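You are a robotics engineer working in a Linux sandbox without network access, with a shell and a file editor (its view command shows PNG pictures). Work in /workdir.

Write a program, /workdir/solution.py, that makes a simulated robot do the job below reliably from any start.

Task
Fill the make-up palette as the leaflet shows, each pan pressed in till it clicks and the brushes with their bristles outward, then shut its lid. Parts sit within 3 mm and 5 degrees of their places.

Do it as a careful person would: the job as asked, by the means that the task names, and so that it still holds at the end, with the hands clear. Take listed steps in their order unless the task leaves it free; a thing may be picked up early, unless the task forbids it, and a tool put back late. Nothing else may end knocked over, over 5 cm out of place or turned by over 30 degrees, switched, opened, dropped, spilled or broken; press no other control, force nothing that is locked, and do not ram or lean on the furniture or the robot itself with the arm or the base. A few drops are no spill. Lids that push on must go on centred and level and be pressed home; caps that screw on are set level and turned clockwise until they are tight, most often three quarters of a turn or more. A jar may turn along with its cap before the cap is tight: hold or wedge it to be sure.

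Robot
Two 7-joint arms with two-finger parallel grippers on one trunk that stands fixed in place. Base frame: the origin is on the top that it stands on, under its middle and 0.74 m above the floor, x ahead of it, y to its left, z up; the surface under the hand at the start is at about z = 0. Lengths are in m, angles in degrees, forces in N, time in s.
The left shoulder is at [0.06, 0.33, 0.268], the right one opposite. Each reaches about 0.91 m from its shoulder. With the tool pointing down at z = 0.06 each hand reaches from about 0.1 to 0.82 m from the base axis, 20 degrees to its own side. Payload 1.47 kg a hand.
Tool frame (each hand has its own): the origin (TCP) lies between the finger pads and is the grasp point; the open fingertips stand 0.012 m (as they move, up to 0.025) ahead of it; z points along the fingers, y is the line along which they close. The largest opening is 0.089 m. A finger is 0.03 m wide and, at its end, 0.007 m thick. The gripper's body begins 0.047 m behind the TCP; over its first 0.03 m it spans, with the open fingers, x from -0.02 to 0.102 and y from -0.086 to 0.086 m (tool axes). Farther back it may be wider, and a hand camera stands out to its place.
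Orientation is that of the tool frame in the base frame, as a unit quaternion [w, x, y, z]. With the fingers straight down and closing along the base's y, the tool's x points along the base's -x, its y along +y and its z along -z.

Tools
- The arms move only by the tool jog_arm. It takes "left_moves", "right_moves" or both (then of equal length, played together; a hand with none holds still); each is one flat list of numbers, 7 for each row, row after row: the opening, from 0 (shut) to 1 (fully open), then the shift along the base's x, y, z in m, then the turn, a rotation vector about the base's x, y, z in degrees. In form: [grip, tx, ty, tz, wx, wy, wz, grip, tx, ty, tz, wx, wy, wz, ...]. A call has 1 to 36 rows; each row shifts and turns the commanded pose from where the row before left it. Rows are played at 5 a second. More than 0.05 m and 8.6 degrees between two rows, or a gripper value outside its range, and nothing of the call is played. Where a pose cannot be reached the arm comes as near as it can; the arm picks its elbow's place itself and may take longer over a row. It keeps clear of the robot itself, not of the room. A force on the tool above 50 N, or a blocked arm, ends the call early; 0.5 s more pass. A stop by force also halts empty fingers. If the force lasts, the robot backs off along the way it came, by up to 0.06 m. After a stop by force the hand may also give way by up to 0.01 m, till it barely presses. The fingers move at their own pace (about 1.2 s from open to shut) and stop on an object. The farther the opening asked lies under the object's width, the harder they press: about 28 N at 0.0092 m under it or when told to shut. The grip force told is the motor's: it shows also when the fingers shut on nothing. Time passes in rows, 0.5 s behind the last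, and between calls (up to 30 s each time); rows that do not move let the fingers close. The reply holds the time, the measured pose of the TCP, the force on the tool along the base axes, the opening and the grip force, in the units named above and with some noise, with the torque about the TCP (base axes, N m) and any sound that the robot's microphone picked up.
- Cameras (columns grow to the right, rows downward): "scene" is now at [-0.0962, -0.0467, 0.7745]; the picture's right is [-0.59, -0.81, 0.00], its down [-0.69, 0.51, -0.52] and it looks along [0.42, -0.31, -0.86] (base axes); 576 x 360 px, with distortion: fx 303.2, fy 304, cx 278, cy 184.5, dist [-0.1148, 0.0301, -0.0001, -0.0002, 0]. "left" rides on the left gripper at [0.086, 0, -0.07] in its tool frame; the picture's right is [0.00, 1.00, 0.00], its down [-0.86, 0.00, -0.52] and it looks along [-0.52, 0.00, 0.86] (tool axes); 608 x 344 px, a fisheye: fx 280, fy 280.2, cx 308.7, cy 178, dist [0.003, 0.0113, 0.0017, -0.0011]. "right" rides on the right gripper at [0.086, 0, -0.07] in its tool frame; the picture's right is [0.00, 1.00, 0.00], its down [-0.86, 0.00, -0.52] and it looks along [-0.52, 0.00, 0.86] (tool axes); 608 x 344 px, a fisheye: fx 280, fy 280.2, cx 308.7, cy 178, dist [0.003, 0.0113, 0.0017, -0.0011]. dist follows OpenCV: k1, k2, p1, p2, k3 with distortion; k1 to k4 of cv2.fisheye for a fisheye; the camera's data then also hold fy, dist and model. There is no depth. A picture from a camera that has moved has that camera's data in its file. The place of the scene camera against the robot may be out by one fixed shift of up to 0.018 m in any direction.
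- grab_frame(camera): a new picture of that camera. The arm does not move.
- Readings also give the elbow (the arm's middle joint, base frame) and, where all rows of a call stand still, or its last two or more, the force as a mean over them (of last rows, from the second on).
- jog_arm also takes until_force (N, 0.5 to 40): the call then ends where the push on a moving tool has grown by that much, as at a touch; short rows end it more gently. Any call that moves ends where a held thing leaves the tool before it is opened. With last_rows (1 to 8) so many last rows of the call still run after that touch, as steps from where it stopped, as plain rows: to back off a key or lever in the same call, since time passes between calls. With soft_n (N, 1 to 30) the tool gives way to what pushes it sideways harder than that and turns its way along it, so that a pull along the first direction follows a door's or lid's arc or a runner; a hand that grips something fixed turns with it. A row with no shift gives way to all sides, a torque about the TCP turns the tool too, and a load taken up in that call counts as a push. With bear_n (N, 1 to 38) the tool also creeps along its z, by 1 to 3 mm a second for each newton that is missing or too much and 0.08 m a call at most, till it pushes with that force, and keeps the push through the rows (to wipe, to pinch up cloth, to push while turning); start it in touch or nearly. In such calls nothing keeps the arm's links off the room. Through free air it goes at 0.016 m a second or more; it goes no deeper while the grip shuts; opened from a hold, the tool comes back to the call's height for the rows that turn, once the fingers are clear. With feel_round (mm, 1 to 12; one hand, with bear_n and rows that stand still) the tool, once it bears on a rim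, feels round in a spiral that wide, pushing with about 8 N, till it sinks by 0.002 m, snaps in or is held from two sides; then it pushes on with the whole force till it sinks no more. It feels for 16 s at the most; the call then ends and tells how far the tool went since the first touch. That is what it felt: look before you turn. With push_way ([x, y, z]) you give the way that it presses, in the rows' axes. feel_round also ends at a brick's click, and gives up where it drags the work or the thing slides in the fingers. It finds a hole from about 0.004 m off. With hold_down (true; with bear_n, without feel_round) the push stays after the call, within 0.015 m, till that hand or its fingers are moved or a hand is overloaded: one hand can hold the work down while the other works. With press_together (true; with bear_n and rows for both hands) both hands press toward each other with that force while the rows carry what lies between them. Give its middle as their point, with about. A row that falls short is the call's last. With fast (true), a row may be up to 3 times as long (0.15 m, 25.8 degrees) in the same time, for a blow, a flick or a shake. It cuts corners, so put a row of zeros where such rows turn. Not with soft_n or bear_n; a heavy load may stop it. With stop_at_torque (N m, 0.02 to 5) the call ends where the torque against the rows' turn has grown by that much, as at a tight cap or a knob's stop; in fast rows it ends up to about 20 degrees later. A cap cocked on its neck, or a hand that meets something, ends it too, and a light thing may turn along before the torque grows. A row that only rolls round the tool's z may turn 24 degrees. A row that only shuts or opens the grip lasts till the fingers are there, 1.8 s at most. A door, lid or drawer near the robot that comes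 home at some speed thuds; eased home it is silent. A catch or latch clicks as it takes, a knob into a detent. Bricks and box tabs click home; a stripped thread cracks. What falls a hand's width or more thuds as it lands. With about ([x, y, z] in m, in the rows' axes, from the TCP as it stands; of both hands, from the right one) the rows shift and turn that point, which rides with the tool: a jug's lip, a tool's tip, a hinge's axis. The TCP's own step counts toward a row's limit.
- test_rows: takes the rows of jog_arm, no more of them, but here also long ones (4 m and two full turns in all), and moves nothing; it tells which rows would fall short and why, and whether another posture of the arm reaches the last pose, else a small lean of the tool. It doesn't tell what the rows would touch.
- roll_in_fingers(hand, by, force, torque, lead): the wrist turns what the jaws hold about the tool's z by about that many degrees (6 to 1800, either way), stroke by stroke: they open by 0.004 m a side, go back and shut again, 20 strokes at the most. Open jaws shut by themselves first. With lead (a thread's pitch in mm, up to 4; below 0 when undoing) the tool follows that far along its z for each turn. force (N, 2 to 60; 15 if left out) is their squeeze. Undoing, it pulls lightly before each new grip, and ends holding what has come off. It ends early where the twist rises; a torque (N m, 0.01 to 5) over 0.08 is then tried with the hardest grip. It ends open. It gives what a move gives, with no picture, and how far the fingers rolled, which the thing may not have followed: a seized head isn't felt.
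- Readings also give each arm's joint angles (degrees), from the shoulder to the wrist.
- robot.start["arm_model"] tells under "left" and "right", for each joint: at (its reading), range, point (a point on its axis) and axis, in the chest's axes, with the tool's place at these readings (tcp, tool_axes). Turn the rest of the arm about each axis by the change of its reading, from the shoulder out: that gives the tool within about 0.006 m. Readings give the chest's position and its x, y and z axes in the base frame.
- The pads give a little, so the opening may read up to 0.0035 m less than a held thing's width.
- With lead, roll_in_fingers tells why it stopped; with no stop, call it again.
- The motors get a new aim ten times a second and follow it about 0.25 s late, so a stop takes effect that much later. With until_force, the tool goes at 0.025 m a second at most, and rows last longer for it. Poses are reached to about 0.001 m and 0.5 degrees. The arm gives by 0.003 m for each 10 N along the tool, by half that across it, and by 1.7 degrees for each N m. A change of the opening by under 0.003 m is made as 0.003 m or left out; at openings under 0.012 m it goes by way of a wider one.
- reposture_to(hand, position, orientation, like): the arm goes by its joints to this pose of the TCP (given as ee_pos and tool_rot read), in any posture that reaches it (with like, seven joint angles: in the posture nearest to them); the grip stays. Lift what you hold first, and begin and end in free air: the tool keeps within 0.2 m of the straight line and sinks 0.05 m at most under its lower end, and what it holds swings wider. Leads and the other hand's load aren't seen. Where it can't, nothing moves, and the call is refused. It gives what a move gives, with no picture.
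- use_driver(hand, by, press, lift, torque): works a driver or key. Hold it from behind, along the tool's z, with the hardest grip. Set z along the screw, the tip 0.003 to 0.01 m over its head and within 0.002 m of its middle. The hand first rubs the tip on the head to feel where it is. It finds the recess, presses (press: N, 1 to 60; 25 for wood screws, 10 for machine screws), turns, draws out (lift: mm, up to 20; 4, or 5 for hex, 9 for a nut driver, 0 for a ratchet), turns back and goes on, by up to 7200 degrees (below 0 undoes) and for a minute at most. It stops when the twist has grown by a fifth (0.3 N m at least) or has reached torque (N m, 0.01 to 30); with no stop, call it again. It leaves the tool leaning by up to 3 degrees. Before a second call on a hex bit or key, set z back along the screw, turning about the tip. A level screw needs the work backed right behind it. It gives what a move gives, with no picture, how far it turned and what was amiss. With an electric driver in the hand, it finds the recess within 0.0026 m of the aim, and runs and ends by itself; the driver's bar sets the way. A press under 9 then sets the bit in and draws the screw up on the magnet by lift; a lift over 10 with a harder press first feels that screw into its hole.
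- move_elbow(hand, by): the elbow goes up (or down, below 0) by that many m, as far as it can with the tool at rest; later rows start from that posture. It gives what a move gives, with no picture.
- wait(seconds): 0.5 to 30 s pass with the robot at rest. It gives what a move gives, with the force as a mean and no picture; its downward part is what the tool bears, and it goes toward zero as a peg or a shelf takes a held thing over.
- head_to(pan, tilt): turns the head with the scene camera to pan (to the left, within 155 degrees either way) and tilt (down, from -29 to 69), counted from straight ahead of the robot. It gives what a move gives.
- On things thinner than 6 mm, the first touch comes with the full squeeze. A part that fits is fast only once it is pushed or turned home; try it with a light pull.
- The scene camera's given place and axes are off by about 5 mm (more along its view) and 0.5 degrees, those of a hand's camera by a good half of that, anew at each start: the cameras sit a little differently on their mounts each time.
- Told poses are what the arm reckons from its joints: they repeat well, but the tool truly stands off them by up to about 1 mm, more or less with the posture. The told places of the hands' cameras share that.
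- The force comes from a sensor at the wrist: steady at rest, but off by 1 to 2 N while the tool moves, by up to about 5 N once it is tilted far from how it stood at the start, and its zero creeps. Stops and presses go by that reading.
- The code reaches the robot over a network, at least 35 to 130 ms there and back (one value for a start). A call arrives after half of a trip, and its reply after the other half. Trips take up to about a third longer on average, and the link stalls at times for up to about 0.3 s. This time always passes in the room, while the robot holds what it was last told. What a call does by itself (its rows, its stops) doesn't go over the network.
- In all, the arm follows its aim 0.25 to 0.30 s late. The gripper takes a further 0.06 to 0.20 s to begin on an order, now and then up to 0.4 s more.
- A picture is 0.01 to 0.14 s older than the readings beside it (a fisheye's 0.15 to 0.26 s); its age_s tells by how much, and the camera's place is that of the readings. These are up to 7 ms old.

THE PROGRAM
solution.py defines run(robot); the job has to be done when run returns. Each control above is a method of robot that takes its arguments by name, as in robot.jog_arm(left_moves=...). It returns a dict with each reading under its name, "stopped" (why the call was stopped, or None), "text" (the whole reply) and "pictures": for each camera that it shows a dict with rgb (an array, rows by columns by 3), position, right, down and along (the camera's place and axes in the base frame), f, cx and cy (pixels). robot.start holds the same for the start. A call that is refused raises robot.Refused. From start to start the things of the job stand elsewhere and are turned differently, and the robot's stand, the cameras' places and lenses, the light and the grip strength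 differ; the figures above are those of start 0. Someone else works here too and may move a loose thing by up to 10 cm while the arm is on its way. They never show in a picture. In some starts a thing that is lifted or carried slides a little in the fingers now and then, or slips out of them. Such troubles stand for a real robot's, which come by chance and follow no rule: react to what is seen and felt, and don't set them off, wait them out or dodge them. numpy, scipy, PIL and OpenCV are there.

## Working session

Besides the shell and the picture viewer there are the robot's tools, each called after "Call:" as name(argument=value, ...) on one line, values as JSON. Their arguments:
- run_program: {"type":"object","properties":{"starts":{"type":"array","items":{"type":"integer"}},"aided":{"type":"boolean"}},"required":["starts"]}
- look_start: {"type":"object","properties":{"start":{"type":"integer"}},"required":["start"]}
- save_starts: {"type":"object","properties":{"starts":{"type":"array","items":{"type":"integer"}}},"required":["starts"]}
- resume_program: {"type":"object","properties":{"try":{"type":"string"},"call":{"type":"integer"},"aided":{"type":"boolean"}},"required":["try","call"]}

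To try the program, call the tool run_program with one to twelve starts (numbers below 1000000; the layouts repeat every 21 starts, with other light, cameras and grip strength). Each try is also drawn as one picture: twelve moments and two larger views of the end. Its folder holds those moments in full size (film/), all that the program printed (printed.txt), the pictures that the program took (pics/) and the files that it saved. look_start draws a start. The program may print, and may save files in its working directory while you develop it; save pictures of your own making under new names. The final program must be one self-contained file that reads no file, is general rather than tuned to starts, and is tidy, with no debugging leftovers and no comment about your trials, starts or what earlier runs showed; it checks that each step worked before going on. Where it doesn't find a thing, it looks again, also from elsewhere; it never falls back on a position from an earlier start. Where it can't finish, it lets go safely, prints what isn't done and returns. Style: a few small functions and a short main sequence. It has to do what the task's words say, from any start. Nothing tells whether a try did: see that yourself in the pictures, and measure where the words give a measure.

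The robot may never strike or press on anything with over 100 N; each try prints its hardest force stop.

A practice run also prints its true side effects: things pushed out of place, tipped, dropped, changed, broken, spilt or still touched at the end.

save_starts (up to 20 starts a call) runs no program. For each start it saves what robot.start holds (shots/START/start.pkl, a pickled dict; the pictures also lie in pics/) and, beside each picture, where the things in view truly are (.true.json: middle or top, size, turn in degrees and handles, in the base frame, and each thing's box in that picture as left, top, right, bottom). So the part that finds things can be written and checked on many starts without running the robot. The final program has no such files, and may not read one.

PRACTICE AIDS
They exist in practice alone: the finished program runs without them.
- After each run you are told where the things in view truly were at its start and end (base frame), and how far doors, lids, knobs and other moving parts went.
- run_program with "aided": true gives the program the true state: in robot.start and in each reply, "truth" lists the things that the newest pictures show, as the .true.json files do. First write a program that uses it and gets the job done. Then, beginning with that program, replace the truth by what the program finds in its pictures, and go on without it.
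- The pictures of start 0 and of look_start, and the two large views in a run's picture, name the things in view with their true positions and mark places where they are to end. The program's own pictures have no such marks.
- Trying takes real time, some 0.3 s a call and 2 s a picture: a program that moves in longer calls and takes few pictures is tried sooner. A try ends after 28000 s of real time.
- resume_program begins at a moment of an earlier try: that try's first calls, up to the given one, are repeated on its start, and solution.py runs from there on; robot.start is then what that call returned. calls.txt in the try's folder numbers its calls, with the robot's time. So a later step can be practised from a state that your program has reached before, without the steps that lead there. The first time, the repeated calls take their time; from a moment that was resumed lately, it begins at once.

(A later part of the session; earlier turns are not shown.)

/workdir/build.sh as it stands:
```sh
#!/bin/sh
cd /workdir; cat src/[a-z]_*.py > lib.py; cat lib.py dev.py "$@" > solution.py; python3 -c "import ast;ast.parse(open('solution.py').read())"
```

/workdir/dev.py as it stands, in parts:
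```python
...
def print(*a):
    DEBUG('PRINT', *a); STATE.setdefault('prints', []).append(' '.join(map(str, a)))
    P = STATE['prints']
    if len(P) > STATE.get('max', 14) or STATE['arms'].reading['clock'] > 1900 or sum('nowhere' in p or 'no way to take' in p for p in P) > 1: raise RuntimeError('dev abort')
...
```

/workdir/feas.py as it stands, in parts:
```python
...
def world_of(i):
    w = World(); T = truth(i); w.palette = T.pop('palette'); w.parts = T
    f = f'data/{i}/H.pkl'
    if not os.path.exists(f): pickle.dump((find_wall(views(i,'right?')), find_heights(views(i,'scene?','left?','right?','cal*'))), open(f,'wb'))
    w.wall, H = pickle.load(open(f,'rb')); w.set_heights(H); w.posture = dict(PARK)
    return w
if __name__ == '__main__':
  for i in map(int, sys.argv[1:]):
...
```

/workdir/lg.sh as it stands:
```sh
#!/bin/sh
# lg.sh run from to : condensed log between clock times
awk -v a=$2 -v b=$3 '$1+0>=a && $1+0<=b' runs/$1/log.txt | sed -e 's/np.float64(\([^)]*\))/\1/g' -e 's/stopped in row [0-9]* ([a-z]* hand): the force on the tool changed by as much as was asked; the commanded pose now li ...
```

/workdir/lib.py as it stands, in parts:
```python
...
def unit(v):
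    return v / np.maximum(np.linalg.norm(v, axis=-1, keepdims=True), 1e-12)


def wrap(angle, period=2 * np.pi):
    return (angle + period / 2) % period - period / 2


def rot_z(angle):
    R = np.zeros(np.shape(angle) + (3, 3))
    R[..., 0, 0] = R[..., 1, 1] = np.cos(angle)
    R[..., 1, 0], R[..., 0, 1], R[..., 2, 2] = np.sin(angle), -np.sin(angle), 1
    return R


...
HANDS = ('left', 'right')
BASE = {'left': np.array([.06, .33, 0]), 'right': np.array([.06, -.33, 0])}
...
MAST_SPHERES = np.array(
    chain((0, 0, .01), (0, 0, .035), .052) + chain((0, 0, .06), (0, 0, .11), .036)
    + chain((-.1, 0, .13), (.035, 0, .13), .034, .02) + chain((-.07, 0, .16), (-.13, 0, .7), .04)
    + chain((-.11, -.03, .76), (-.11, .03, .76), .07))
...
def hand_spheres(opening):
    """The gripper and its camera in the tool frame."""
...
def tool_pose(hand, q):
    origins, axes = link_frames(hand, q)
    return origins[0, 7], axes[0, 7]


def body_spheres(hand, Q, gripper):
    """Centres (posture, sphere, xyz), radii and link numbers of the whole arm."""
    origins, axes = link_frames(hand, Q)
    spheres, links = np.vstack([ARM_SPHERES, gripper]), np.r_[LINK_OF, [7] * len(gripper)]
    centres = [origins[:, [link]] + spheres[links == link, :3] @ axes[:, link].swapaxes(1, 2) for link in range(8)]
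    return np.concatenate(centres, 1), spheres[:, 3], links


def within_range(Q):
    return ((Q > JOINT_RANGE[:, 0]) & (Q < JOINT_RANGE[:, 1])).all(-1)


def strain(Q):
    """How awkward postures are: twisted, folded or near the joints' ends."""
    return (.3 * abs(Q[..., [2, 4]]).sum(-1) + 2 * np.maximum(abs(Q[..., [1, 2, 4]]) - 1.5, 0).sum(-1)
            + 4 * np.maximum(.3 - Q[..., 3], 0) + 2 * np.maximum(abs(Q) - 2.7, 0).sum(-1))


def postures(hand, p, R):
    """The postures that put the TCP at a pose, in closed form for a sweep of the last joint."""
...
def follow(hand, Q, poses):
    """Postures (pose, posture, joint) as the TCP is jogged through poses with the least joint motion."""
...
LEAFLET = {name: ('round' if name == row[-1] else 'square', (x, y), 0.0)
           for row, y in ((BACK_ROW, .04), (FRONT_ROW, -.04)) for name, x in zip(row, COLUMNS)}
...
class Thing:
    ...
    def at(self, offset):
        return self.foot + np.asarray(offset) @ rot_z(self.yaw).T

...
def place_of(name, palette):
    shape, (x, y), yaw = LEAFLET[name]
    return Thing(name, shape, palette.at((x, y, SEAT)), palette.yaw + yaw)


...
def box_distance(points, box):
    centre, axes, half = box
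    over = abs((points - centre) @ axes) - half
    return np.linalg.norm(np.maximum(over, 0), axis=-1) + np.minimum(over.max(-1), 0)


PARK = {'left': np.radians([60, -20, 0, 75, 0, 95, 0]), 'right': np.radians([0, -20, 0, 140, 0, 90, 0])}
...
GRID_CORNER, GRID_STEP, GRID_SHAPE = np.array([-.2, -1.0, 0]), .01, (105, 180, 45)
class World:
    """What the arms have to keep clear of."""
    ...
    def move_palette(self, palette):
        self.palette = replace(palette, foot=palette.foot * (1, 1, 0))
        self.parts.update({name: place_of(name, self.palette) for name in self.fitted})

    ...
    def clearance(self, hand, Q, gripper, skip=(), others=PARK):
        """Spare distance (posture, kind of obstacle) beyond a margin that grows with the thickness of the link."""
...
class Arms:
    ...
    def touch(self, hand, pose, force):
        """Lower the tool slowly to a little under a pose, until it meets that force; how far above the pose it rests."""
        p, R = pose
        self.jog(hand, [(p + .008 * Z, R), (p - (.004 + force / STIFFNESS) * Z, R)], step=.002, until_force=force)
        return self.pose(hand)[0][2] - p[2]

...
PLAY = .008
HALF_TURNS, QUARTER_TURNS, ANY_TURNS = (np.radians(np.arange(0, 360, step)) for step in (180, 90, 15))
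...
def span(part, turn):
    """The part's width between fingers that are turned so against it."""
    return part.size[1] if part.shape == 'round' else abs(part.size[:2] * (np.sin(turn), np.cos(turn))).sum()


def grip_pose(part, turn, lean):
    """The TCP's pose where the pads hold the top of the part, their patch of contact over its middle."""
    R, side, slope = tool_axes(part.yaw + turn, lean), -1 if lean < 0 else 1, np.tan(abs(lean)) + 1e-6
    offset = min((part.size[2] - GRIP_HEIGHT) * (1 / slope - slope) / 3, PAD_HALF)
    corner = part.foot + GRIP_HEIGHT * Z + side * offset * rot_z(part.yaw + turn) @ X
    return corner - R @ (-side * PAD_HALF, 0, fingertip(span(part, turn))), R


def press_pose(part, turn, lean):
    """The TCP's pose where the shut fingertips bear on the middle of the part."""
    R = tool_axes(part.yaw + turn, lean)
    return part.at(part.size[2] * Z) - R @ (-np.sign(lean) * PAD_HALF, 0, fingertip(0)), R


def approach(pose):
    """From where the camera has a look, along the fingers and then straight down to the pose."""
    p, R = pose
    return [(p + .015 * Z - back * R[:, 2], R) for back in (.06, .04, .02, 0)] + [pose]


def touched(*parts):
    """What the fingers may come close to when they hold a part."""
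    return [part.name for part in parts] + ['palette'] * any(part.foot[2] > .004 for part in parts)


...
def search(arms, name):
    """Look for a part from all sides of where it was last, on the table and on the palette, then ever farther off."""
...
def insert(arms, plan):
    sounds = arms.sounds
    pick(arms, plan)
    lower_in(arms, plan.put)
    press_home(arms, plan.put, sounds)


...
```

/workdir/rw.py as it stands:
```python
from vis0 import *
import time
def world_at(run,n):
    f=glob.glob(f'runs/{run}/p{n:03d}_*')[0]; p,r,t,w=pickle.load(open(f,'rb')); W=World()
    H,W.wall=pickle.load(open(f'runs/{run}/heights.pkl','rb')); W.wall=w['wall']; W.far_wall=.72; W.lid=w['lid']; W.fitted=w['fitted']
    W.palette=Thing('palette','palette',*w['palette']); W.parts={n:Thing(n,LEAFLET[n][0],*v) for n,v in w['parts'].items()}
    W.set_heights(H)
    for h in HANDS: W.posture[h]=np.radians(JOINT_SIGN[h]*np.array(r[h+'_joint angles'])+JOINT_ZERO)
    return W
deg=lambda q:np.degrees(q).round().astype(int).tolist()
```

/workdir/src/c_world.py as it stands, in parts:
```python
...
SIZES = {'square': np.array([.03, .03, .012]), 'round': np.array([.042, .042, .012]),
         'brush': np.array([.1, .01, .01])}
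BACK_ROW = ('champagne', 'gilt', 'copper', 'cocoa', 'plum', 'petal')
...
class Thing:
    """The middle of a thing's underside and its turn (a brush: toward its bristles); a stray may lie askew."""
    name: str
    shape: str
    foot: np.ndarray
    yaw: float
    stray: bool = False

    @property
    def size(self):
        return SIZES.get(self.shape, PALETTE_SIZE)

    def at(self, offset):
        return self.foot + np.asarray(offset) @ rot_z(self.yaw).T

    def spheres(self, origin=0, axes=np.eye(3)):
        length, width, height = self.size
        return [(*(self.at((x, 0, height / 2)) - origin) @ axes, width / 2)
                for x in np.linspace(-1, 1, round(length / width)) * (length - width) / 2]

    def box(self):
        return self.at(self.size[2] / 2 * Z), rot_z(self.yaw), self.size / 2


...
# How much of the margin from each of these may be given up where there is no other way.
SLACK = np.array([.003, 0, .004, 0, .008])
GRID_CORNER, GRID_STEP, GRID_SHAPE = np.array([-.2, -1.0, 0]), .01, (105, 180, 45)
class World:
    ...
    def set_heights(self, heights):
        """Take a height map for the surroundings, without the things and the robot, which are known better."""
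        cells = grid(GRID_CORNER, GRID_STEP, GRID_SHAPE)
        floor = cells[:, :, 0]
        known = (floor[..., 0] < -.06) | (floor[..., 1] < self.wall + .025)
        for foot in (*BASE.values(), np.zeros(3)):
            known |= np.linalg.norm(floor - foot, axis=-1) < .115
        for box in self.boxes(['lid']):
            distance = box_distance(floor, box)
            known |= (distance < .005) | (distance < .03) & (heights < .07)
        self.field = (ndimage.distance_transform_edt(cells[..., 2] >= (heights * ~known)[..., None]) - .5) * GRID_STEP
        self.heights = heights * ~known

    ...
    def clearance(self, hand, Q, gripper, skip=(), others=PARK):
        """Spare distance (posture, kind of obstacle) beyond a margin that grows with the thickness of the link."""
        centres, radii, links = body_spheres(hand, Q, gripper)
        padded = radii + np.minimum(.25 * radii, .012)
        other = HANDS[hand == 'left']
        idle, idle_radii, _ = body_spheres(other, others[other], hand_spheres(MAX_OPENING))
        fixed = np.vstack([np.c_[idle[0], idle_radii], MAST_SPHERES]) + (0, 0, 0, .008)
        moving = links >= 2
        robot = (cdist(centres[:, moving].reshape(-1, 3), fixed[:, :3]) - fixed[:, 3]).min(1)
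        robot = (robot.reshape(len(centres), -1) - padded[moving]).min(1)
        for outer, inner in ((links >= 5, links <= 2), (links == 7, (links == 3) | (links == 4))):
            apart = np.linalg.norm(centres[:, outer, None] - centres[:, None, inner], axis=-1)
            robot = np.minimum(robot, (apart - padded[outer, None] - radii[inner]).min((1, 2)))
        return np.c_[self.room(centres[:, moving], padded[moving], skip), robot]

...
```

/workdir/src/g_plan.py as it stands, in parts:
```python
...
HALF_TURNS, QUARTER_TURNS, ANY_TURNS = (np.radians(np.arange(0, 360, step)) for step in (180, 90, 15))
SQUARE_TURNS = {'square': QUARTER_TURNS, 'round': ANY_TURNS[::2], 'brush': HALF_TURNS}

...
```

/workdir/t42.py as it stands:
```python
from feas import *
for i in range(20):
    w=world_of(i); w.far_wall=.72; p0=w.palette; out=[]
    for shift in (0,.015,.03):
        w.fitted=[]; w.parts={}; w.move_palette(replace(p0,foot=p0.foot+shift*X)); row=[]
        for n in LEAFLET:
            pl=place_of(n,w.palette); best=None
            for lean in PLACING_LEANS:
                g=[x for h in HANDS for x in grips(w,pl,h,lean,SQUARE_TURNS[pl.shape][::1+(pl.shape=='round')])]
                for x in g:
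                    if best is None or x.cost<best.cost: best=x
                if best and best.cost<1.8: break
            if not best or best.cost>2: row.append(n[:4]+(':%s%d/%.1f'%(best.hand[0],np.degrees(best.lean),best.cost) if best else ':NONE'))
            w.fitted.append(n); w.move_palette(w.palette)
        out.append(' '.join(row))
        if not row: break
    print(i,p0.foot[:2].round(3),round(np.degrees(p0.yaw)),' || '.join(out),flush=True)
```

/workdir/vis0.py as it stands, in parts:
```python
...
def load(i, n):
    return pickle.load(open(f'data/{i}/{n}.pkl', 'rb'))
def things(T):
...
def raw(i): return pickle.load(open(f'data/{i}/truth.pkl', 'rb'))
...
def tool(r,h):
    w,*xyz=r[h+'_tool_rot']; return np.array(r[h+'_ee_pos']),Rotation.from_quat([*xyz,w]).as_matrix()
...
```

View /workdir/pics/m.png

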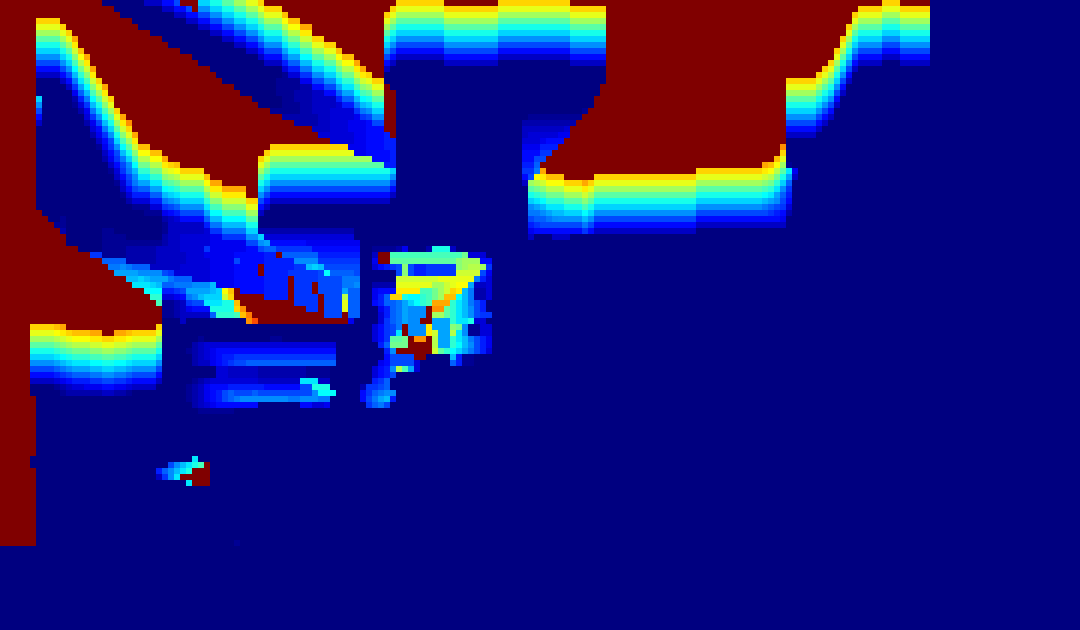

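```bash
cd /workdir && cat > t47.py <<'E'
from rw import *
best={}
for i in range(20):
    T=raw(i); T=T.values() if isinstance(T,dict) else T
    for t in T:
        if 'size' not in t or t['name'].endswith((' pan','brush')): continue
        box=(np.r_[t['centre'][:2],0],rot_z(np.radians(t.get('yaw',0))),np.r_[np.array(t['size'][:2])/2,1])
        for h in HANDS:
            best.setdefault((t['name'],h,t['foot_top_z'][1]),[]).append(round(float(box_distance(BASE[h][None],box)[0]),2))
for k,v in best.items(): print(k,sorted(v)[:5])
# model clearance where the robot stopped in start 17
for run,n in (('030_start17',39),):
    fs=[f for f in sorted(glob.glob(f'runs/{run}/p*check_palette*'))]
    for f in fs[12:18]:
        W=world_at(run,int(f.split('/')[-1][1:4])); h='left' if 'left' in f else 'right'; p,R=tool_pose(h,W.posture[h])
        if p[2]>.07: continue
        Q=follow(h,W.posture[h][None],[(p-d*Z,R) for d in (0,.005,.01,.015)])[:,0]
        print(f[-30:],deg(W.posture[h]),(W.clearance(h,Q,hand_spheres(.03),(),W.posture)[:,4]*1e3).round(1))
E
python3 t47.py; head -c 600 runs/030_start17/calls.txt; grep -n -i 'short\|own\|itself' runs/030_start17/calls.txt | head -3 | cut -c1-400; grep -h -o "'[^']*short[^']*'[^}]*" runs/030_start1*/log.txt | head -5 | cut -c1-300
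```

```text
('make-up palette', 'left', 0.013) [0.32, 0.32, 0.32, 0.34, 0.37]
('make-up palette', 'right', 0.013) [0.09, 0.1, 0.1, 0.12, 0.13]
('header card', 'left', 0.204) [0.34, 0.34, 0.34, 0.34, 0.34]
('header card', 'right', 0.204) [0.47, 0.47, 0.47, 0.47, 0.54]
('cocoa tester lipstick', 'left', 0.08) [0.44, 0.44]
('cocoa tester lipstick', 'right', 0.08) [1.02, 1.02]
('stepped side panel', 'left', 0.1) [0.14, 0.14, 0.18, 0.18, 0.18]
('stepped side panel', 'right', 0.1) [0.41, 0.41, 0.41, 0.41, 0.5]
('grey tier bar', 'left', 0.018) [0.21, 0.21, 0.21, 0.21, 0.21]
('grey tier bar', 'right', 0.018) [0.79, 0.79, 0.79, 0.79, 0.79]
('leaflet', 'left', 0.265) [0.37, 0.41, 0.43, 0.46, 0.47]
('leaflet', 'right', 0.265) [0.37, 0.39, 0.4, 0.4, 0.4]
('lipstick stand plinth', 'left', 0.02) [0.26, 0.28]
('lipstick stand plinth', 'right', 0.02) [0.77, 0.82]
('violet tester lipstick', 'left', 0.08) [0.44, 0.44, 0.44, 0.44, 0.49]
('violet tester lipstick', 'right', 0.08) [1.09, 1.09, 1.09, 1.09, 1.14]
('lipstick rack', 'left', 0.016) [0.25, 0.25, 0.25, 0.33]
('lipstick rack', 'right', 0.016) [0.88, 0.88, 0.88, 0.97]
('sand tester lipstick', 'left', 0.08) [0.31, 0.49, 0.49, 0.49]
('sand tester lipstick', 'right', 0.08) [0.94, 1.14, 1.14, 1.14]
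('panel rack', 'left', 0.028) [0.17, 0.17]
('panel rack', 'right', 0.028) [0.54, 0.59]
('coral tester lipstick', 'left', 0.08) [0.33, 0.33, 0.51]
('coral tester lipstick', 'right', 0.08) [0.91, 0.91, 1.14]
('white tier bar', 'left', 0.018) [0.2]
('white tier bar', 'right', 0.018) [0.83]
7/p047_check_palette_right.pkl [78, -84, -85, 19, -56, 100, -116] [17.9 17.2 14.7 11.8]
7/p050_check_palette_right.pkl [23, -19, 26, 7, -22, 62, 156] [2.  1.7 1.7 1.9]
7/p056_check_palette_right.pkl [33, -18, 15, 7, -26, 63, 159] [1.5 1.1 1.  1.2]
1 1.6 s head_to
2 2.7 s wait
3 2.8 s grab_frame
4 4.4 s head_to
5 5.6 s wait
6 5.7 s grab_frame
7 6.9 s reposture_to
8 8.7 s reposture_to
9 11.2 s reposture_to
10 12.5 s reposture_to
11 14.9 s reposture_to
12 16.5 s reposture_to
13 18.5 s head_to
14 19.7 s wait
15 19.7 s grab_frame
16 21.7 s head_to
17 22.9 s wait
18 22.9 s grab_frame
19 24.5 s head_to
20 25.7 s wait
21 25.8 s grab_frame
22 30.1 s reposture_to
23 32.7 s reposture_to
24 33.9 s wait
25 34.0 s grab_frame
26 35.3 s reposture_to
27 36.9 s reposture_to
28 38.1 s wait
29 38.1 s grab_frame
30 41.1 s reposture_to
31 42.3 s wait
32 42.4'the {hand} arm fell short')
```

```bash
cd /workdir && python3 t41.py; ./lg.sh 030_start1 699 752 200 | grep -v ' look' | cut -c1-260
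```

```text
1 frost
    right 45 60 [45, 7, 96, 50, -5] 0.8 [-10, 39, 88, 16, -33, 73, -144]
    right -45 240 [44, -3, 42, 35, -5] 0.4 [63, -4, 29, 14, 7, 63, 0]
    right 55 45 [72, 7, 92, 50, -7] 0.5 [5, 25, 68, 21, -14, 69, -156]
10 moss
    right 65 180 [-2, 5, 11, 25, -3] 0.4 [42, 38, -60, 20, 10, 65, 144]
    right 55 180 [1, 6, 21, 40, -6] 0.7 [71, 76, -71, 17, 48, 82, 108]
    right -45 0 [-3, -3, 17, 16, -8] 1.2 [-87, -17, 52, 5, -12, 55, -24]
14 white brush
    right 45 0 [2, 6, 48, 50, -2] 0.8 [78, 74, -86, 21, 60, 110, 141]
    right -45 180 [2, -2, 48, 50, -2] 0.6 [-85, -9, 66, 15, 24, 65, 0]
    right -30 180 [48, 6, 56, 50, -4] 1.8 [99, 89, -94, 9, 70, 115, -33]
15 plum
    right 65 60 [57, 4, -1, 4, 0] 0.4 [4, 82, 66, 49, 1, -11, -96]
    left 65 60 [354, 4, -1, 4, 8] 0.4 [4, 39, -54, 35, 24, 84, 153]
    left 65 75 [319, 5, -3, 7, 1] 0.4 [14, 37, -53, 34, 19, 81, 153]
 699.0 jog left 4 0.03 {} p [0.293, -0.178, 0.1128] off [0.3 0.4 0.5] F [-0.1, 0.1, -0.4] w 0.0301 
 699.0 plan frost None
 699.0 note aside frost right 45 7.2 [0.2 0.06 0. ]
 730.4 hop left [-61, 16, -5, 94, 2, 78, 41] [ 0.292 -0.178 0.293] dev 1 T 31.4 True w 0.0301 
 732.6 hop left [-1, -2, -3, 84, 1, 86, 41] [0.525 0.308 0.372] dev 8 T 2.2 True w 0.0301 
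 734.9 hop left [60, -20, 0, 75, 0, 95, 41] [0.24 0.641 0.422] dev 0 T 2.3 True w 0.0301 
 737.0 jog right 0 0.049 {} p [0.3111, -0.3296, 0.8964] off F [-0.4, 0.4, 0.0] w 0.0487 
 739.8 hop right [-9, -6, 41, 98, -7, 89, -77] [ 0.474 -0.095 0.493] dev 0 T 2.8 True w 0.0487 
 741.5 hop right [-19, 8, 82, 55, -14, 88, -117] [ 0.244 -0.078 0.172] dev 1 T 1.7 True w 0.0487 
 743.1 hop right [-21, 27, 108, 24, -15, 80, -156] [ 0.046 -0.196 0.091] dev 0 T 1.6 True w 0.0487 
 744.3 sight frost [ 0.0407 -0.2436 0. ] err [-1.3 0.4 0. ] -0.4
 748.4 jog right 5 None {uf: 6} p [0.0415, -0.2331, 0.0533] off [ 0.4 4.8 19.5] F [-0.2, -0.2, 0.3] w 0.0487 {'right hand out of reach, approached as far as the arm can': "row 4 (row 4: the arm would 
 748.4 PRINT the right arm fell short
 749.2 jog right 4 None {} p [0.0413, -0.2331, 0.0526] off [ -3.1 -37.5 -38.7] F [-0.2, -0.3, 0.2] w 0.0487 {'right hand out of reach, approached as far as the arm can': "row 1 (row 1: the arm would m
 749.2 plan frost None
 749.2 note aside frost right 45 7.4 [ 0.28 -0.28 0. ]
```

```bash
cd /workdir && grep -h -o "out of reach[^}]*" runs/030_start1*/log.txt | cut -c1-520 | sort | uniq -c | sort -rn | head -8; python3 - <<'E'
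import sys; sys.path.insert(0,'/workdir')
from feas import *
for i,name in ((1,'frost'),(10,'moss'),(14,'white brush'),(15,'plum')):
    w=world_of(i); print(i,name,w.parts[name].foot,round(np.degrees(w.parts[name].yaw)),'wall',round(w.wall,3),'pal',w.palette.foot,round(np.degrees(w.palette.yaw)))
E
ls shots/1/pics shots/10/pics 2>/dev/null | head
```

```text
      5 out of reach, approached as far as the arm can': "row 4 (row 4: the arm would meet the robot's body; short by 0.006 m and 0.0 degrees)"
      4 out of reach, approached as far as the arm can': "row 1 (row 1: the arm would meet the robot's body; short by 0.006 m and 0.0 degrees)"
      1 out of reach, approached as far as the arm can': "row 4 (row 4: the arm would meet the robot's body; short by 0.007 m and 0.0 degrees)"
      1 out of reach, approached as far as the arm can': "row 1 (row 1: the arm would meet the robot's body; short by 0.012 m and 0.0 degrees)"
      1 out of reach, approached as far as the arm can': "row 1 (row 1: the arm would meet the robot's body; short by 0.007 m and 0.0 degrees)"
1 frost [ 0.042 -0.244  0.   ] 26 wall -0.476 pal [ 0.278 -0.069  0.   ] -108
10 moss [ 0.059 -0.445  0.   ] 174 wall -0.536 pal [ 0.235 -0.159  0.   ] -87
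14 white brush [ 0.168 -0.318  0.   ] -42 wall -0.532 pal [ 0.284 -0.124  0.   ] -92
15 plum [0.113 0.244 0.   ] -116 wall -0.484 pal [ 0.285 -0.089  0.   ] -103
shots/1/pics:
000_left.json
000_left.png
000_left.true.json
000_right.json
000_right.png
000_right.true.json
000_scene.json
000_scene.png
000_scene.true.json
```

```bash
cd /workdir && cat > t48.py <<'E'
from rw import *
from feas import world_of
def diag(w,part,mode,parks=(PARK,)):
    res=[]
    for h in HANDS:
      best=[]
      for lean in np.radians([0,15,-15,30,-30,45,55,65]):
        for turn in (HALF_TURNS if part.shape=='brush' and mode=='grip' else ANY_TURNS):
          for along in ((0,-.035,.02) if part.shape=='brush' else (0,)):
            q=replace(part,foot=part.at(along*X))
            if mode=='grip': g=hand_spheres(span(part,turn)+PLAY); P=approach(grip_pose(q,turn,lean))
            else:
                g=hand_spheres(0); p,R=press_pose(q,turn,lean)
                if part.shape!='brush': p=p-.007*np.sign(lean)*rot_z(part.yaw+turn)@X*-1*MODE
                P=approach((p,R))[2:]
            room=w.room(np.array([p+g[:,:3]@R.T for p,R in P]),g[:,3]*1.25,touched(part)).min(0)
            if room.min()<-.012: continue
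            Q=postures(h,*P[-1])[::2]
            if not len(Q): continue
            T=follow(h,Q,P[::-1]); ok=within_range(T).all(0)
            if not ok.any(): continue
            for ip,park in enumerate(parks):
              s=np.minimum(w.clearance(h,T[0,ok],g,touched(part),park),w.clearance(h,T[-1,ok],g,touched(part),park)); sc=s.copy(); sc[:,1]+=.02*(sc[:,1]>0); sc[:,3]+=.02*(sc[:,3]>0)
              k=(sc.min(1)-.001*strain(Q[ok])).argmax(); best.append((sc[k].min(),h,round(np.degrees(lean)),round(np.degrees(turn)),along,ip,(s[k]*1e3).round().astype(int).tolist(),round(strain(Q[ok][k]),1),deg(Q[ok][k])))
      for r in sorted(best,key=lambda r:-r[0])[:2]: print('   ',mode,*r[1:])
MODE=0
if __name__=='__main__':
  for i,name in ((1,'frost'),(10,'moss'),(14,'white brush'),(15,'plum')):
    w=world_of(i); w.far_wall=.72
    for n in list(LEAFLET)[:list(LEAFLET).index(name)]: w.fitted.append(n)
    w.move_palette(w.palette); part=w.parts[name]; print(i,name)
    parks=[PARK]+[dict(PARK,right=np.radians([a,-20,0,140,0,90,0])) for a in (-40,45,90)]
    diag(w,part,'grip',parks); diag(w,part,'drag',parks)
E
time python3 t48.py
```

```text
1 frost
    grip left 45 60 0 1 [193, 7, 16, 50, -13] 2.8 [-20, 66, -68, 54, 137, 37, -84]
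    grip left 45 60 0 2 [193, 7, 16, 50, -13] 2.8 [-20, 66, -68, 54, 137, 37, -84]
    grip right 45 60 0 0 [45, 7, 96, 50, -5] 0.8 [-10, 39, 88, 16, -33, 73, -144]
    grip right 45 60 0 1 [45, 7, 96, 50, -5] 0.8 [-10, 39, 88, 16, -33, 73, -144]
    drag left 65 120 0 0 [212, 11, 111, 50, 2] 2.3 [-139, 71, 29, 100, -128, -50, 45]
    drag left 65 120 0 1 [212, 11, 111, 50, 2] 2.3 [-139, 71, 29, 100, -128, -50, 45]
    drag right 65 120 0 0 [13, 11, 17, 50, 10] 1.9 [27, -43, 119, 29, 21, 79, 144]
    drag right 65 120 0 1 [13, 11, 17, 50, 10] 1.9 [27, -43, 119, 29, 21, 79, 144]
10 moss
    grip left 45 210 0 0 [34, 7, -3, 50, -48] 0.4 [-68, 88, -52, 154, 7, 64, 84]
    grip left 45 210 0 2 [34, 7, -3, 50, -48] 0.4 [-68, 88, -52, 154, 7, 64, 84]
    grip right 65 180 0 0 [-2, 5, 11, 25, -3] 0.4 [42, 38, -60, 20, 10, 65, 144]
    grip right 65 180 0 1 [-2, 5, 11, 25, -3] 0.4 [42, 38, -60, 20, 10, 65, 144]
    drag left 65 210 0 0 [62, 11, -5, 34, -32] 0.6 [-63, 93, -56, 152, -10, 64, 99]
    drag left 65 210 0 1 [62, 11, -5, 34, -32] 0.6 [-63, 93, -56, 152, -10, 64, 99]
    drag right 45 180 0 0 [8, 13, 38, 50, 6] 1.2 [79, 80, -79, 10, 54, 85, 102]
    drag right 45 180 0 1 [8, 13, 38, 50, 6] 1.2 [79, 80, -79, 10, 54, 85, 102]
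14 white brush
    grip left 0 180 0.02 2 [100, 4, 5, 50, -22] 0.3 [-62, 58, -29, 112, 28, 61, -51]
    grip left 0 180 0.02 3 [100, 4, 5, 50, -22] 0.3 [-62, 58, -29, 112, 28, 61, -51]
    grip right -30 180 0.02 0 [12, 6, 51, 50, 8] 0.9 [-12, -21, -9, 5, 10, 54, 15]
    grip right -30 180 0.02 1 [12, 6, 51, 50, 8] 0.9 [-12, -21, -9, 5, 10, 54, 15]
    drag left 55 105 0.02 0 [175, 10, 25, 10, 17] 0.5 [-77, 65, 26, 99, 73, -59, -51]
    drag left 55 105 0.02 1 [175, 10, 25, 10, 17] 0.5 [-77, 65, 26, 99, 73, -59, -51]
    drag right 55 105 0.02 0 [82, 10, 67, 10, 25] 0.4 [117, 23, -71, 20, 1, 64, 153]
    drag right 55 105 0.02 1 [82, 10, 67, 10, 25] 0.4 [117, 23, -71, 20, 1, 64, 153]
15 plum
    grip left 65 60 0 0 [354, 4, -1, 4, 8] 0.4 [4, 39, -54, 35, 24, 84, 153]
    grip left 65 60 0 1 [354, 4, -1, 4, 8] 0.4 [4, 39, -54, 35, 24, 84, 153]
    grip right 65 60 0 0 [57, 4, -1, 4, 0] 0.4 [4, 82, 66, 49, 1, -11, -96]
    grip right 65 60 0 1 [57, 4, -1, 4, 0] 0.4 [4, 82, 66, 49, 1, -11, -96]
    drag left 65 330 0 0 [521, 11, -3, 50, 2] 0.5 [155, 44, 64, 19, -19, 69, -138]
    drag left 65 330 0 1 [521, 11, -3, 50, 2] 0.5 [155, 44, 64, 19, -19, 69, -138]
    drag right 65 330 0 0 [115, 11, -3, 50, -3] 3.4 [-23, -102, 92, 89, -128, -38, -123]
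    drag right 65 330 0 1 [115, 11, -3, 50, -3] 3.4 [-23, -102, 92, 89, -128, -38, -123]
real	3m18.333s
user	3m17.437s
sys	0m0.320s
```

```bash
cd /workdir && grep -l test_rows *.py runs/*/solution.py 2>/dev/null | head; grep -h -B2 -A6 test_rows *.py | head -60; grep -l test_rows runs/*/calls.txt | head; ls runs/030_start1 | grep -v pkl
```

```text
x_probe.py
runs/002_start1/solution.py
runs/013_start13/solution.py
runs/014_start13/solution.py
runs/021_start0/solution.py
runs/021_start13/solution.py
runs/022_start0/solution.py
runs/022_start13/solution.py
runs/022_start3/solution.py
            for (pa, Ra), (pb, Rb) in itertools.pairwise([(p0, R0)] + [poses[i] for i in keep]):
                rows += [g, *(pb - pa), *Rotation.from_matrix(Rb @ Ra.T).as_rotvec(degrees=True)]
            try: r = robot.test_rows(**{hand + '_moves': [float(v) for v in rows]})
            except robot.Refused as e: DEBUG('refused', e); continue
            n += 1; out.append((hand, dict(world.posture), arms.width(hand), [poses[i] for i in keep], track[keep], centre, r['text']))
        pickle.dump(out, open('probes2.pkl', 'wb')); DEBUG('probes', len(out), time.time() - t0)
        if time.time() - t0 > 480: break
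runs/002_start1/calls.txt
runs/014_start13/calls.txt
runs/021_start0/calls.txt
runs/021_start13/calls.txt
runs/022_start0/calls.txt
runs/022_start13/calls.txt
runs/022_start3/calls.txt
calls.txt
film
film.png
log.txt
pics
printed.txt
solution.py
```

```bash
cd /workdir && cat x_probe.py | head -50; ls runs/02[12]*/*.pkl runs/014*/*.pkl | head -20; python3 - <<'E'
import pickle,glob,collections,re
n=0; C=collections.Counter()
for f in glob.glob('/workdir/runs/02[12]*/probes*.pkl'):
    P=pickle.load(open(f,'rb')); print(f,len(P),len(P[0]))
    for p in P: C[re.sub(r'[\d.-]+','N',p[-1])[:260]]+=1
for k,v in C.most_common(8): print(v,k)
E
grep -n test_rows runs/022_start0/calls.txt | head -4
```

```text
def _run(robot):
    world = World(); arms = Arms(robot, world); clear_the_view(arms)
    rng = np.random.default_rng(int(abs(robot.start['left_ee_pos'][0] * 1e4))); out = []; t0 = time.time()
    if world.wall < -.62:
        world.set_heights(np.where(np.indices(GRID_SHAPE[:2])[0] * GRID_STEP + GRID_CORNER[0] < .32, .03, .12))
        a, b = np.radians([[100, 9, -81, 30, 15, 81, 90], [67, -8, -26, 23, 20, 70, 22]])
        try:
            arms.go('right', a, .03); arms.jog('right'); arms.hop('right', b, tool_pose('right', b)); DEBUG('TEST', _deg(world.posture['right']))
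            arms.hop('right', a, tool_pose('right', a)); DEBUG('TEST', _deg(world.posture['right'])); arms.park('right')
        except Failed as e: print(e)
    world.wall += .03
    def raw(hand, Q):
        c, r, l = body_spheres(hand, Q, hand_spheres(.04))
        D = np.linalg.norm(c[:, (l >= 4) & (l <= 6), None] - c[:, None, l <= 1], axis=-1) - r[(l >= 4) & (l <= 6), None] - r[l <= 1]
        o, orad, _ = body_spheres(HANDS[hand == 'left'], world.posture[HANDS[hand == 'left']], hand_spheres(.089))
        F = np.vstack([np.c_[o[0], orad], MAST_SPHERES]); m = (l >= 2) & (l <= 6)
        E = np.linalg.norm(c[:, m, None] - F[:, :3], axis=-1) - F[:, 3] - r[m, None]
        return np.minimum(D.min((1, 2)), E.min((1, 2)))
    for k in range(30):
        hand = HANDS[k % 6 // 3]; centre = [BASE[hand], BASE[HANDS[hand == 'left']], [BASE[hand], np.zeros(3)][k // 6 % 2]][k % 3]; way = None
        for _ in range(300):
            a0 = rng.uniform(-2, 2); yaw0 = rng.uniform(0, 6.3)
            p = centre + rng.uniform(.18, .25) * np.array([np.cos(a0), np.sin(a0), 0]) + .17 * Z; R = tool_axes(yaw0, rng.uniform(-.3, .8))
            way = world.reach(hand, [(p, R)], hand_spheres(.04))
            if way and way[0] < 3.5 and world.clearance(hand, way[1][None], hand_spheres(.05)).min() > .025: break
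            way = None
        if not way: continue
        try: arms.go(hand, way[1], rng.choice([.038, .038, .05, .018]))
        except Failed as e: print(e); continue
        p0, R0 = arms.pose(hand); q0 = world.posture[hand].copy(); n = 0
        for _ in range(120):
            if n >= 14: break
            a = a0 + rng.uniform(-.7, .7); d = np.array([np.cos(a), np.sin(a), 0]); z = rng.choice([.0055, .0055, .0055, .05])
            R = tool_axes(yaw0 + rng.uniform(-1.2, 1.2), np.radians(rng.choice([-30, -15, 0, 15, 30, 30, 45, 45, 55, 65])))
            off = z * Z - R @ (0, 0, fingertip(arms.width(hand))); off[2] += abs(R[2, 0]) * .016
            rs = np.arange(.24, .04, -.0025); line = [(centre + r * d + off, R) for r in rs]
            turn = Rotation.from_matrix(R @ R0.T).as_rotvec()
            poses = [(p0 + (line[0][0] - p0) * t, rot(turn * t) @ R0) for t in np.arange(1, 11) / 10] + line
            track = follow(hand, q0[None], poses)[:, 0]
            c = world.clearance(hand, track, hand_spheres(arms.width(hand)), (), world.posture)[:, 4]
            last = np.argmax(c < -.015)
            if last < 42 or not within_range(track[:last + 1]).all() or abs(np.diff(track[:last + 2], axis=0)).max() > .3 or raw(hand, track[:last - 3]).min() < .012: continue
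            g = arms.opening[hand] / MAX_OPENING; keep = [4, 9] + list(range(last - 31, last + 1))
            rows = []
            for (pa, Ra), (pb, Rb) in itertools.pairwise([(p0, R0)] + [poses[i] for i in keep]):
                rows += [g, *(pb - pa), *Rotation.from_matrix(Rb @ Ra.T).as_rotvec(degrees=True)]
            try: r = robot.test_rows(**{hand + '_moves': [float(v) for v in rows]})
            except robot.Refused as e: DEBUG('refused', e); continue
            n += 1; out.append((hand, dict(world.posture), arms.width(hand), [poses[i] for i in keep], track[keep], centre, r['text']))
runs/014_start13/pre0.pkl
runs/014_start13/pre1.pkl
runs/014_start13/pre2.pkl
runs/014_start13/probe.pkl
runs/021_start0/p001_look_from_head_scene.pkl
runs/021_start0/p002_look_from_head_scene.pkl
runs/021_start0/p003_look_from_head_scene.pkl
runs/021_start0/p004_look_from_head_scene.pkl
runs/021_start0/p005_look_from_head_scene.pkl
runs/021_start0/probes.pkl
runs/021_start13/p001_look_from_head_scene.pkl
runs/021_start13/p002_look_from_head_scene.pkl
runs/021_start13/p003_look_from_head_scene.pkl
runs/021_start13/p004_look_from_head_scene.pkl
runs/021_start13/p005_look_from_head_scene.pkl
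runs/021_start13/probes.pkl
runs/022_start0/p001_look_from_head_scene.pkl
runs/022_start0/p002_look_from_head_scene.pkl
runs/022_start0/p003_look_from_head_scene.pkl
runs/022_start0/p004_look_from_head_scene.pkl
/workdir/runs/022_start3/probes2.pkl 54 7
/workdir/runs/022_start13/probes2.pkl 76 7
/workdir/runs/021_start13/probes.pkl 315 5
/workdir/runs/021_start0/probes.pkl 135 5
/workdir/runs/022_start0/probes2.pkl 122 7
53 left hand would fall short: row N, N, N, N, N, N, N, N (row N: the arm would meet the robot's body; short by N m and N degrees; no clear posture reaches the last pose from here)
47 left hand would fall short: row N, N, N, N, N, N, N, N, N (row N: the arm would meet the robot's body; short by N m and N degrees; no clear posture reaches the last pose from here)
43 left hand would fall short: row N, N, N, N, N, N, N (row N: the arm would meet the robot's body; short by N m and N degrees; no clear posture reaches the last pose from here)
40 left hand would fall short: row N, N, N, N, N, N, N, N, N, N (row N: the arm would meet the robot's body; short by N m and N degrees; no clear posture reaches the last pose from here)
38 every row is in reach
27 left hand would fall short: row N, N, N, N, N, N (row N: the arm would meet the robot's body; short by N m and N degrees; no clear posture reaches the last pose from here)
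26 left hand would fall short: row N, N, N, N, N (row N: the arm would meet the robot's body; short by N m and N degrees; no clear posture reaches the last pose from here)
23 left hand would fall short: row N, N, N, N, N, N, N, N, N, N, N (row N: the arm would meet the robot's body; short by N m and N degrees; no clear posture reaches the last pose from here)
32:32 53.3 s test_rows
33:33 53.9 s test_rows
34:34 54.1 s test_rows
35:35 54.5 s test_rows
```

```bash
cd /workdir && cat > t49.py <<'E'
from rw import *
import re
rows=[]
for f in glob.glob('runs/022*/probes2.pkl'):
    for hand,post,width,poses,track,centre,text in pickle.load(open(f,'rb')):
        m=re.search(r'row (\d+)',text); k=int(m[1])-1 if m else None
        if m and 'body' not in text: continue
        W=World(); W.field=np.ones(GRID_SHAPE); g=hand_spheres(width)
        c=W.clearance(hand,track,g,(),post)[:,4]
        kind='own' if np.allclose(centre,BASE[hand]) else 'mast' if not centre.any() else 'other'
        j=k if m else -1
        C,r,l=body_spheres(hand,track[j][None],g); C=C[0]
        o,orad,ol=body_spheres(HANDS[hand=='left'],post[HANDS[hand=='left']],hand_spheres(.089))
        F={'own':(C[l<=2],r[l<=2],l[l<=2]),'other':(o[0],orad,ol),'mast':(MAST_SPHERES[:,:3],MAST_SPHERES[:,3],np.zeros(len(MAST_SPHERES)))}[kind]
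        D=cdist(C[l>=5],F[0])-1.25*r[l>=5,None]-F[1]; a,b=np.unravel_index(D.argmin(),D.shape)
        rows.append((kind,bool(m),c[j]*1e3,int(l[l>=5][a]),int(a-(l[l>=5]<7).sum()) if l[l>=5][a]==7 else -1,int(F[2][b]),int(b)))
for kind in('own','other','mast'):
    x=np.array([r[2] for r in rows if r[0]==kind and r[1]]); print(kind,len(x),np.percentile(x,[0,5,25,50,75,90,95,100]).round(1),'never',sum(r[0]==kind and not r[1] for r in rows))
    G={}
    for r in rows:
        if r[0]==kind and r[1]: G.setdefault((r[3],min(r[4],5),r[5]),[]).append(round(r[2]))
    for k,v in sorted(G.items()): print('   ',k,len(v),min(v),int(np.median(v)),max(v))
E
python3 t49.py
```

```text
own 98 [-27.6 -19.4 -10.7  -8.   -5.   -3.3  -2.5   0.8] never 1
    (5, -1, 2) 2 -13 -10 -8
    (7, 2, 0) 1 -15 -15 -15
    (7, 2, 1) 5 -7 -6 -6
    (7, 5, 0) 90 -28 -8 1
other 84 [-27.7 -22.3 -17.9 -14.  -11.8 -10.3  -7.7  -4. ] never 0
    (7, 1, 0) 1 -23 -23 -23
    (7, 2, 0) 9 -28 -22 -17
    (7, 2, 2) 1 -21 -21 -21
    (7, 5, 0) 73 -22 -13 -4
mast 20 [-24.  -23.7 -20.3 -12.  -10.6  -9.2  -9.   -8.4] never 33
    (7, 1, 0) 1 -24 -24 -24
    (7, 2, 0) 2 -22 -20 -19
    (7, 5, 0) 17 -24 -11 -8
```

```bash
cd /workdir && grep ' 536.5 \| 581.8 ' runs/030_start17/log.txt | cut -c1-400; cat > t50.py <<'E'
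from rw import *
S=pickle.load(open('shots/1/start.pkl','rb')); print([ (j['range']) for j in (S['arm_model']['right']['joints'] if 'joints' in S['arm_model']['right'] else [])] or S['arm_model']['right'].keys())
for n in (50,56,62):
    W=world_at('030_start17',n); h='right'; p,R=tool_pose(h,W.posture[h]); Q=follow(h,W.posture[h][None],[(p-d*Z,R) for d in (0,.015)])[:,0]
    print(n,p.round(3),np.degrees(Q).round(1))
    C,r,l=body_spheres(h,Q[:1],hand_spheres(.03)); C=C[0]
    for a in range(3,8):
        for b in range(0,a-1):
            D=(cdist(C[l==a],C[l==b])-r[l==a,None]-r[l==b]).min()
            if D<.02: print('   ',a,b,round(D*1e3,1),end='')
    print()
E
python3 t50.py; grep -n 'jog_arm' runs/030_start17/calls.txt | awk '$2>533 && $2<538'; ls runs/030_start17/film
```

```text
 536.5   jog right 2 None {'step': 0.002, 'until_force': 4} p [0.198, -0.3266, 0.0563] off [ 0.4 -0.7 20.8] F [-0.4, 0.9, 0.0] w 0.0301 
 536.5 touch slate 14.0
 536.5 PRINT slate does not meet its well
 581.8   jog right 2 None {'step': 0.002, 'until_force': 4} p [0.1973, -0.3268, 0.0578] off [-0.3 -0.3 21.5] F [-0.3, 0.6, 0.1] w 0.0301 
 581.8 touch slate 14.7
 581.8 PRINT slate does not meet its well
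dict_keys(['at', 'range', 'point', 'axis', 'slides', 'tcp', 'tool_axes'])
50 [ 0.198 -0.326  0.057] [[ 22.9 -18.8  26.4   6.8 -22.4  61.6 155.9]
 [ 20.6 -13.6  27.2   7.1 -25.9  58.  159.8]]
    7 0 5.5
56 [ 0.198 -0.327  0.059] [[ 33.2 -18.5  14.9   6.7 -26.   63.2 158.9]
 [ 31.7 -13.5  15.2   6.9 -28.8  59.4 162.1]]
    7 0 5.0
62 [ 0.198 -0.325  0.057] [[ 33.4 -17.2  14.9   7.3 -26.1  63.1 159.2]
 [ 32.  -12.3  15.2   7.5 -28.9  59.3 162.4]]
    7 0 5.8
296:296 536.5 s jog_arm
297:297 537.9 s jog_arm
00_0s.png
01_23s.png
02_56s.png
03_98s.png
04_144s.png
05_206s.png
06_257s.png
07_358s.png
08_502s.png
09_622s.png
10_738s.png
11_854s.png
```

```bash
cd /workdir && python3 - <<'E'
import pickle,numpy as np
S=pickle.load(open('shots/1/start.pkl','rb')); m=S['arm_model']['right']; print(m['range'],m['at'],m['slides'])
E
grep -h 'jog' runs/030*/log.txt | grep "'step': 0.002" | grep -v stopped | cut -c1-170 | head; grep -h -o "{'[a-z ]*\(leant\|touch\|out of reach\|blocked\)[^}]*" runs/0[23]*/log.txt | sed 's/[0-9.]\+/N/g' | cut -c1-200 | sort | uniq -c | sort -rn | head
```

```text
[[-175.0, 175.0], [-116.0, 118.0], [-175.0, 175.0], [-3.0, 181.0], [-175.0, 175.0], [-95.0, 178.0], [-175.0, 175.0]] [42.99, -15.21, -17.3, 120.4, -4.59, 74.23, -152.43] [False, False, False, False, False, False, False]
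 536.5   jog right 2 None {'step': 0.002, 'until_force': 4} p [0.198, -0.3266, 0.0563] off [ 0.4 -0.7 20.8] F [-0.4, 0.9, 0.0] w 0.0301 
 581.8   jog right 2 None {'step': 0.002, 'until_force': 4} p [0.1973, -0.3268, 0.0578] off [-0.3 -0.3 21.5] F [-0.3, 0.6, 0.1] w 0.0301 
     24 {'right hand out of reach, approached as far as the arm can': "row N (row N: the arm would meet the robot's body; short by N m and N degrees)"
      6 {'left hand out of reach, approached as far as the arm can': "row N (row N: the arm would meet the robot's body; short by N m and N degrees)"
      5 {'the right tool went since the first touch': [N, N, -N]
      5 {'the right forearm leant on something, up to N N': ''
      3 {'the right tool went since the first touch': [-N, N, -N]
      2 {'the right tool went since the first touch': [N, N, N]
      2 {'the right tool went since the first touch': [-N, -N, -N]
```

```bash
cd /workdir && cat > t51.py <<'E'
# palette creep per insertion
from rw import *
import sys
rows=[]
for d in sorted(glob.glob(sys.argv[1])):
    seq=[]
    for f in sorted(glob.glob(d+'/p*check_palette*')):
        p,r,t,w=pickle.load(open(f,'rb')); T=things(t); h='left' if 'left' in os.path.basename(f) else 'right'
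        if 'palette' in T: seq.append((len(w['fitted']),T['palette'],h,tool(r,h),r['clock']))
    L=open(d+'/log.txt').read().split('\n')
    for a,b in zip(seq,seq[1:]):
        if b[0]==a[0]+1 and a[0]<12:
            name=list(LEAFLET)[a[0]]; dv=(place_of(name,b[1]).foot-place_of(name,a[1]).foot)*1e3; dc=(b[1].foot-a[1].foot)*1e3; P,R=a[3]
            rad=unit((P-BASE[a[2]])*(1,1,0)); rub=any('note rub' in l and a[4]<float(l.split()[0])<b[4] for l in L)
            fw=-unit(np.cross(R[:,1],Z)); lean=np.degrees(np.arcsin(R[2,0]))
            rows.append((a[2],np.linalg.norm((P-BASE[a[2]])[:2]),lean,rub,dc@rad,dc@np.cross(Z,rad),rad@fw,np.cross(Z,rad)@fw,np.degrees(wrap(b[1].yaw-a[1].yaw))))
for rub in (False,True):
    A=np.array([r[1:] for r in rows if r[3]==rub],float); print('rub',rub,len(A),'rad',A[:,3].mean().round(2),A[:,3].std().round(2),'tan',A[:,4].mean().round(2),A[:,4].std().round(2),'yaw sd',A[:,7].std().round(2))
A=np.array([r[1:] for r in rows],float)
for lo,hi in((0,.25),(.25,.32),(.32,.42),(.42,.9)):
    m=(A[:,0]>lo)&(A[:,0]<=hi); print(lo,hi,m.sum(),A[m,3].mean().round(2),A[m,4].mean().round(2))
M=np.r_[np.c_[np.ones(len(A)),A[:,0],np.sin(np.radians(A[:,1]))*A[:,5],np.zeros(len(A))],np.c_[np.zeros((len(A),2)),np.sin(np.radians(A[:,1]))*A[:,6],np.ones(len(A))]]; y=np.r_[A[:,3],A[:,4]]
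c=np.linalg.lstsq(M,y,rcond=None)[0]; print('radial const, per m, lean, tan const',c.round(2),'res',(y-M@c).std().round(2))
E
python3 t51.py 'runs/030*'
```

```text
rub False 13 rad 1.59 1.46 tan 0.09 0.97 yaw sd 0.0
rub True 47 rad 2.63 1.98 tan -0.81 1.34 yaw sd 0.58
0 0.25 14 1.27 -0.66
0.25 0.32 19 2.3 -0.48
0.32 0.42 19 2.63 -0.55
0.42 0.9 8 4.11 -1.0
radial const, per m, lean, tan const [ 0.23  6.77  0.7  -0.6 ] res 1.58
```

```bash
cd /workdir && rm -rf src_bak3 && cp -r src src_bak3
python3 - <<'E'
import re
def sub(f,a,b,n=1):
    s=open(f).read(); assert s.count(a)>=1,(f,a); open(f,'w').write(s.replace(a,b) if n==0 else s.replace(a,b,n))
f='src/c_world.py'
sub(f,"""         'brush': np.array([.1, .01, .01])}""","""         'brush': np.array([.1, .01, .01]), 'upended': np.array([.03, .012, .03])}""")
sub(f,'''    """The middle of a thing's underside and its turn (a brush: toward its bristles); a stray may lie askew."""''',
'''    """The middle of a thing's foot and its turn (a brush: toward its bristles).

    A stray lies on the palette or under its lid, perhaps askew; a flipped pan shows its bare tin."""''')
sub(f,"    stray: bool = False\n","    stray: bool = False\n    flipped: bool = False\n")
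sub(f,"SLACK = np.array([.003, 0, .004, 0, .008])","SLACK = np.array([.003, 0, .004, 0, .002])")
sub(f,"""            known |= np.linalg.norm(floor - foot, axis=-1) < .115
""","""            known |= np.linalg.norm(floor - foot, axis=-1) < .115
        for foot in BASE.values():
            heights = np.where(np.linalg.norm(floor - foot, axis=-1) < .2, np.minimum(heights, .12), heights)
""")
sub(f,"robot = np.minimum(robot, (apart - padded[outer, None] - radii[inner]).min((1, 2)))","robot = np.minimum(robot, (apart - padded[outer, None] - radii[inner]).min((1, 2)) - .006)")
f='src/g_plan.py'
sub(f,"SQUARE_TURNS = {'square': QUARTER_TURNS, 'round': ANY_TURNS[::2], 'brush': HALF_TURNS}","SQUARE_TURNS = {'square': QUARTER_TURNS, 'round': ANY_TURNS[::2], 'brush': HALF_TURNS, 'upended': HALF_TURNS}")
E
./build.sh && sed -i 's/for shift in (0,.015,.03)/for shift in (0,.025)/; s/foot=p0.foot+shift\*X/foot=p0.foot+shift*unit(p0.foot-BASE["right"])/; s/best.cost>2:/best.cost>2.5:/' t42.py && time python3 t42.py
```

```text
0 [ 0.279 -0.269] -84 
1 [ 0.278 -0.069] -108 
2 [ 0.251 -0.084] -88 
3 [ 0.254 -0.156] -93 
4 [ 0.26  -0.377] -85 moss:r45/2.6 || 
5 [ 0.265 -0.439] -105 
6 [ 0.282 -0.297] -92 
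7 [ 0.271 -0.073] -87 
8 [ 0.207 -0.149] -87 
9 [ 0.325 -0.204] 175 
10 [ 0.235 -0.159] -87 
11 [ 0.296 -0.185] 12 
12 [ 0.263 -0.176] -90 
13 [ 0.286 -0.197] -84 
14 [ 0.284 -0.124] -92 
15 [ 0.285 -0.089] -103 
16 [ 0.282 -0.341] 160 peta:r45/3.3 || 
17 [ 0.221 -0.395] -92 slat:NONE moss:r45/4.1 lago:r45/2.5 || slat:r45/3.5 moss:r45/2.6
18 [ 0.249 -0.188] -88 
19 [ 0.289 -0.177] -101 
real	0m36.935s
user	0m36.732s
sys	0m0.238s
```

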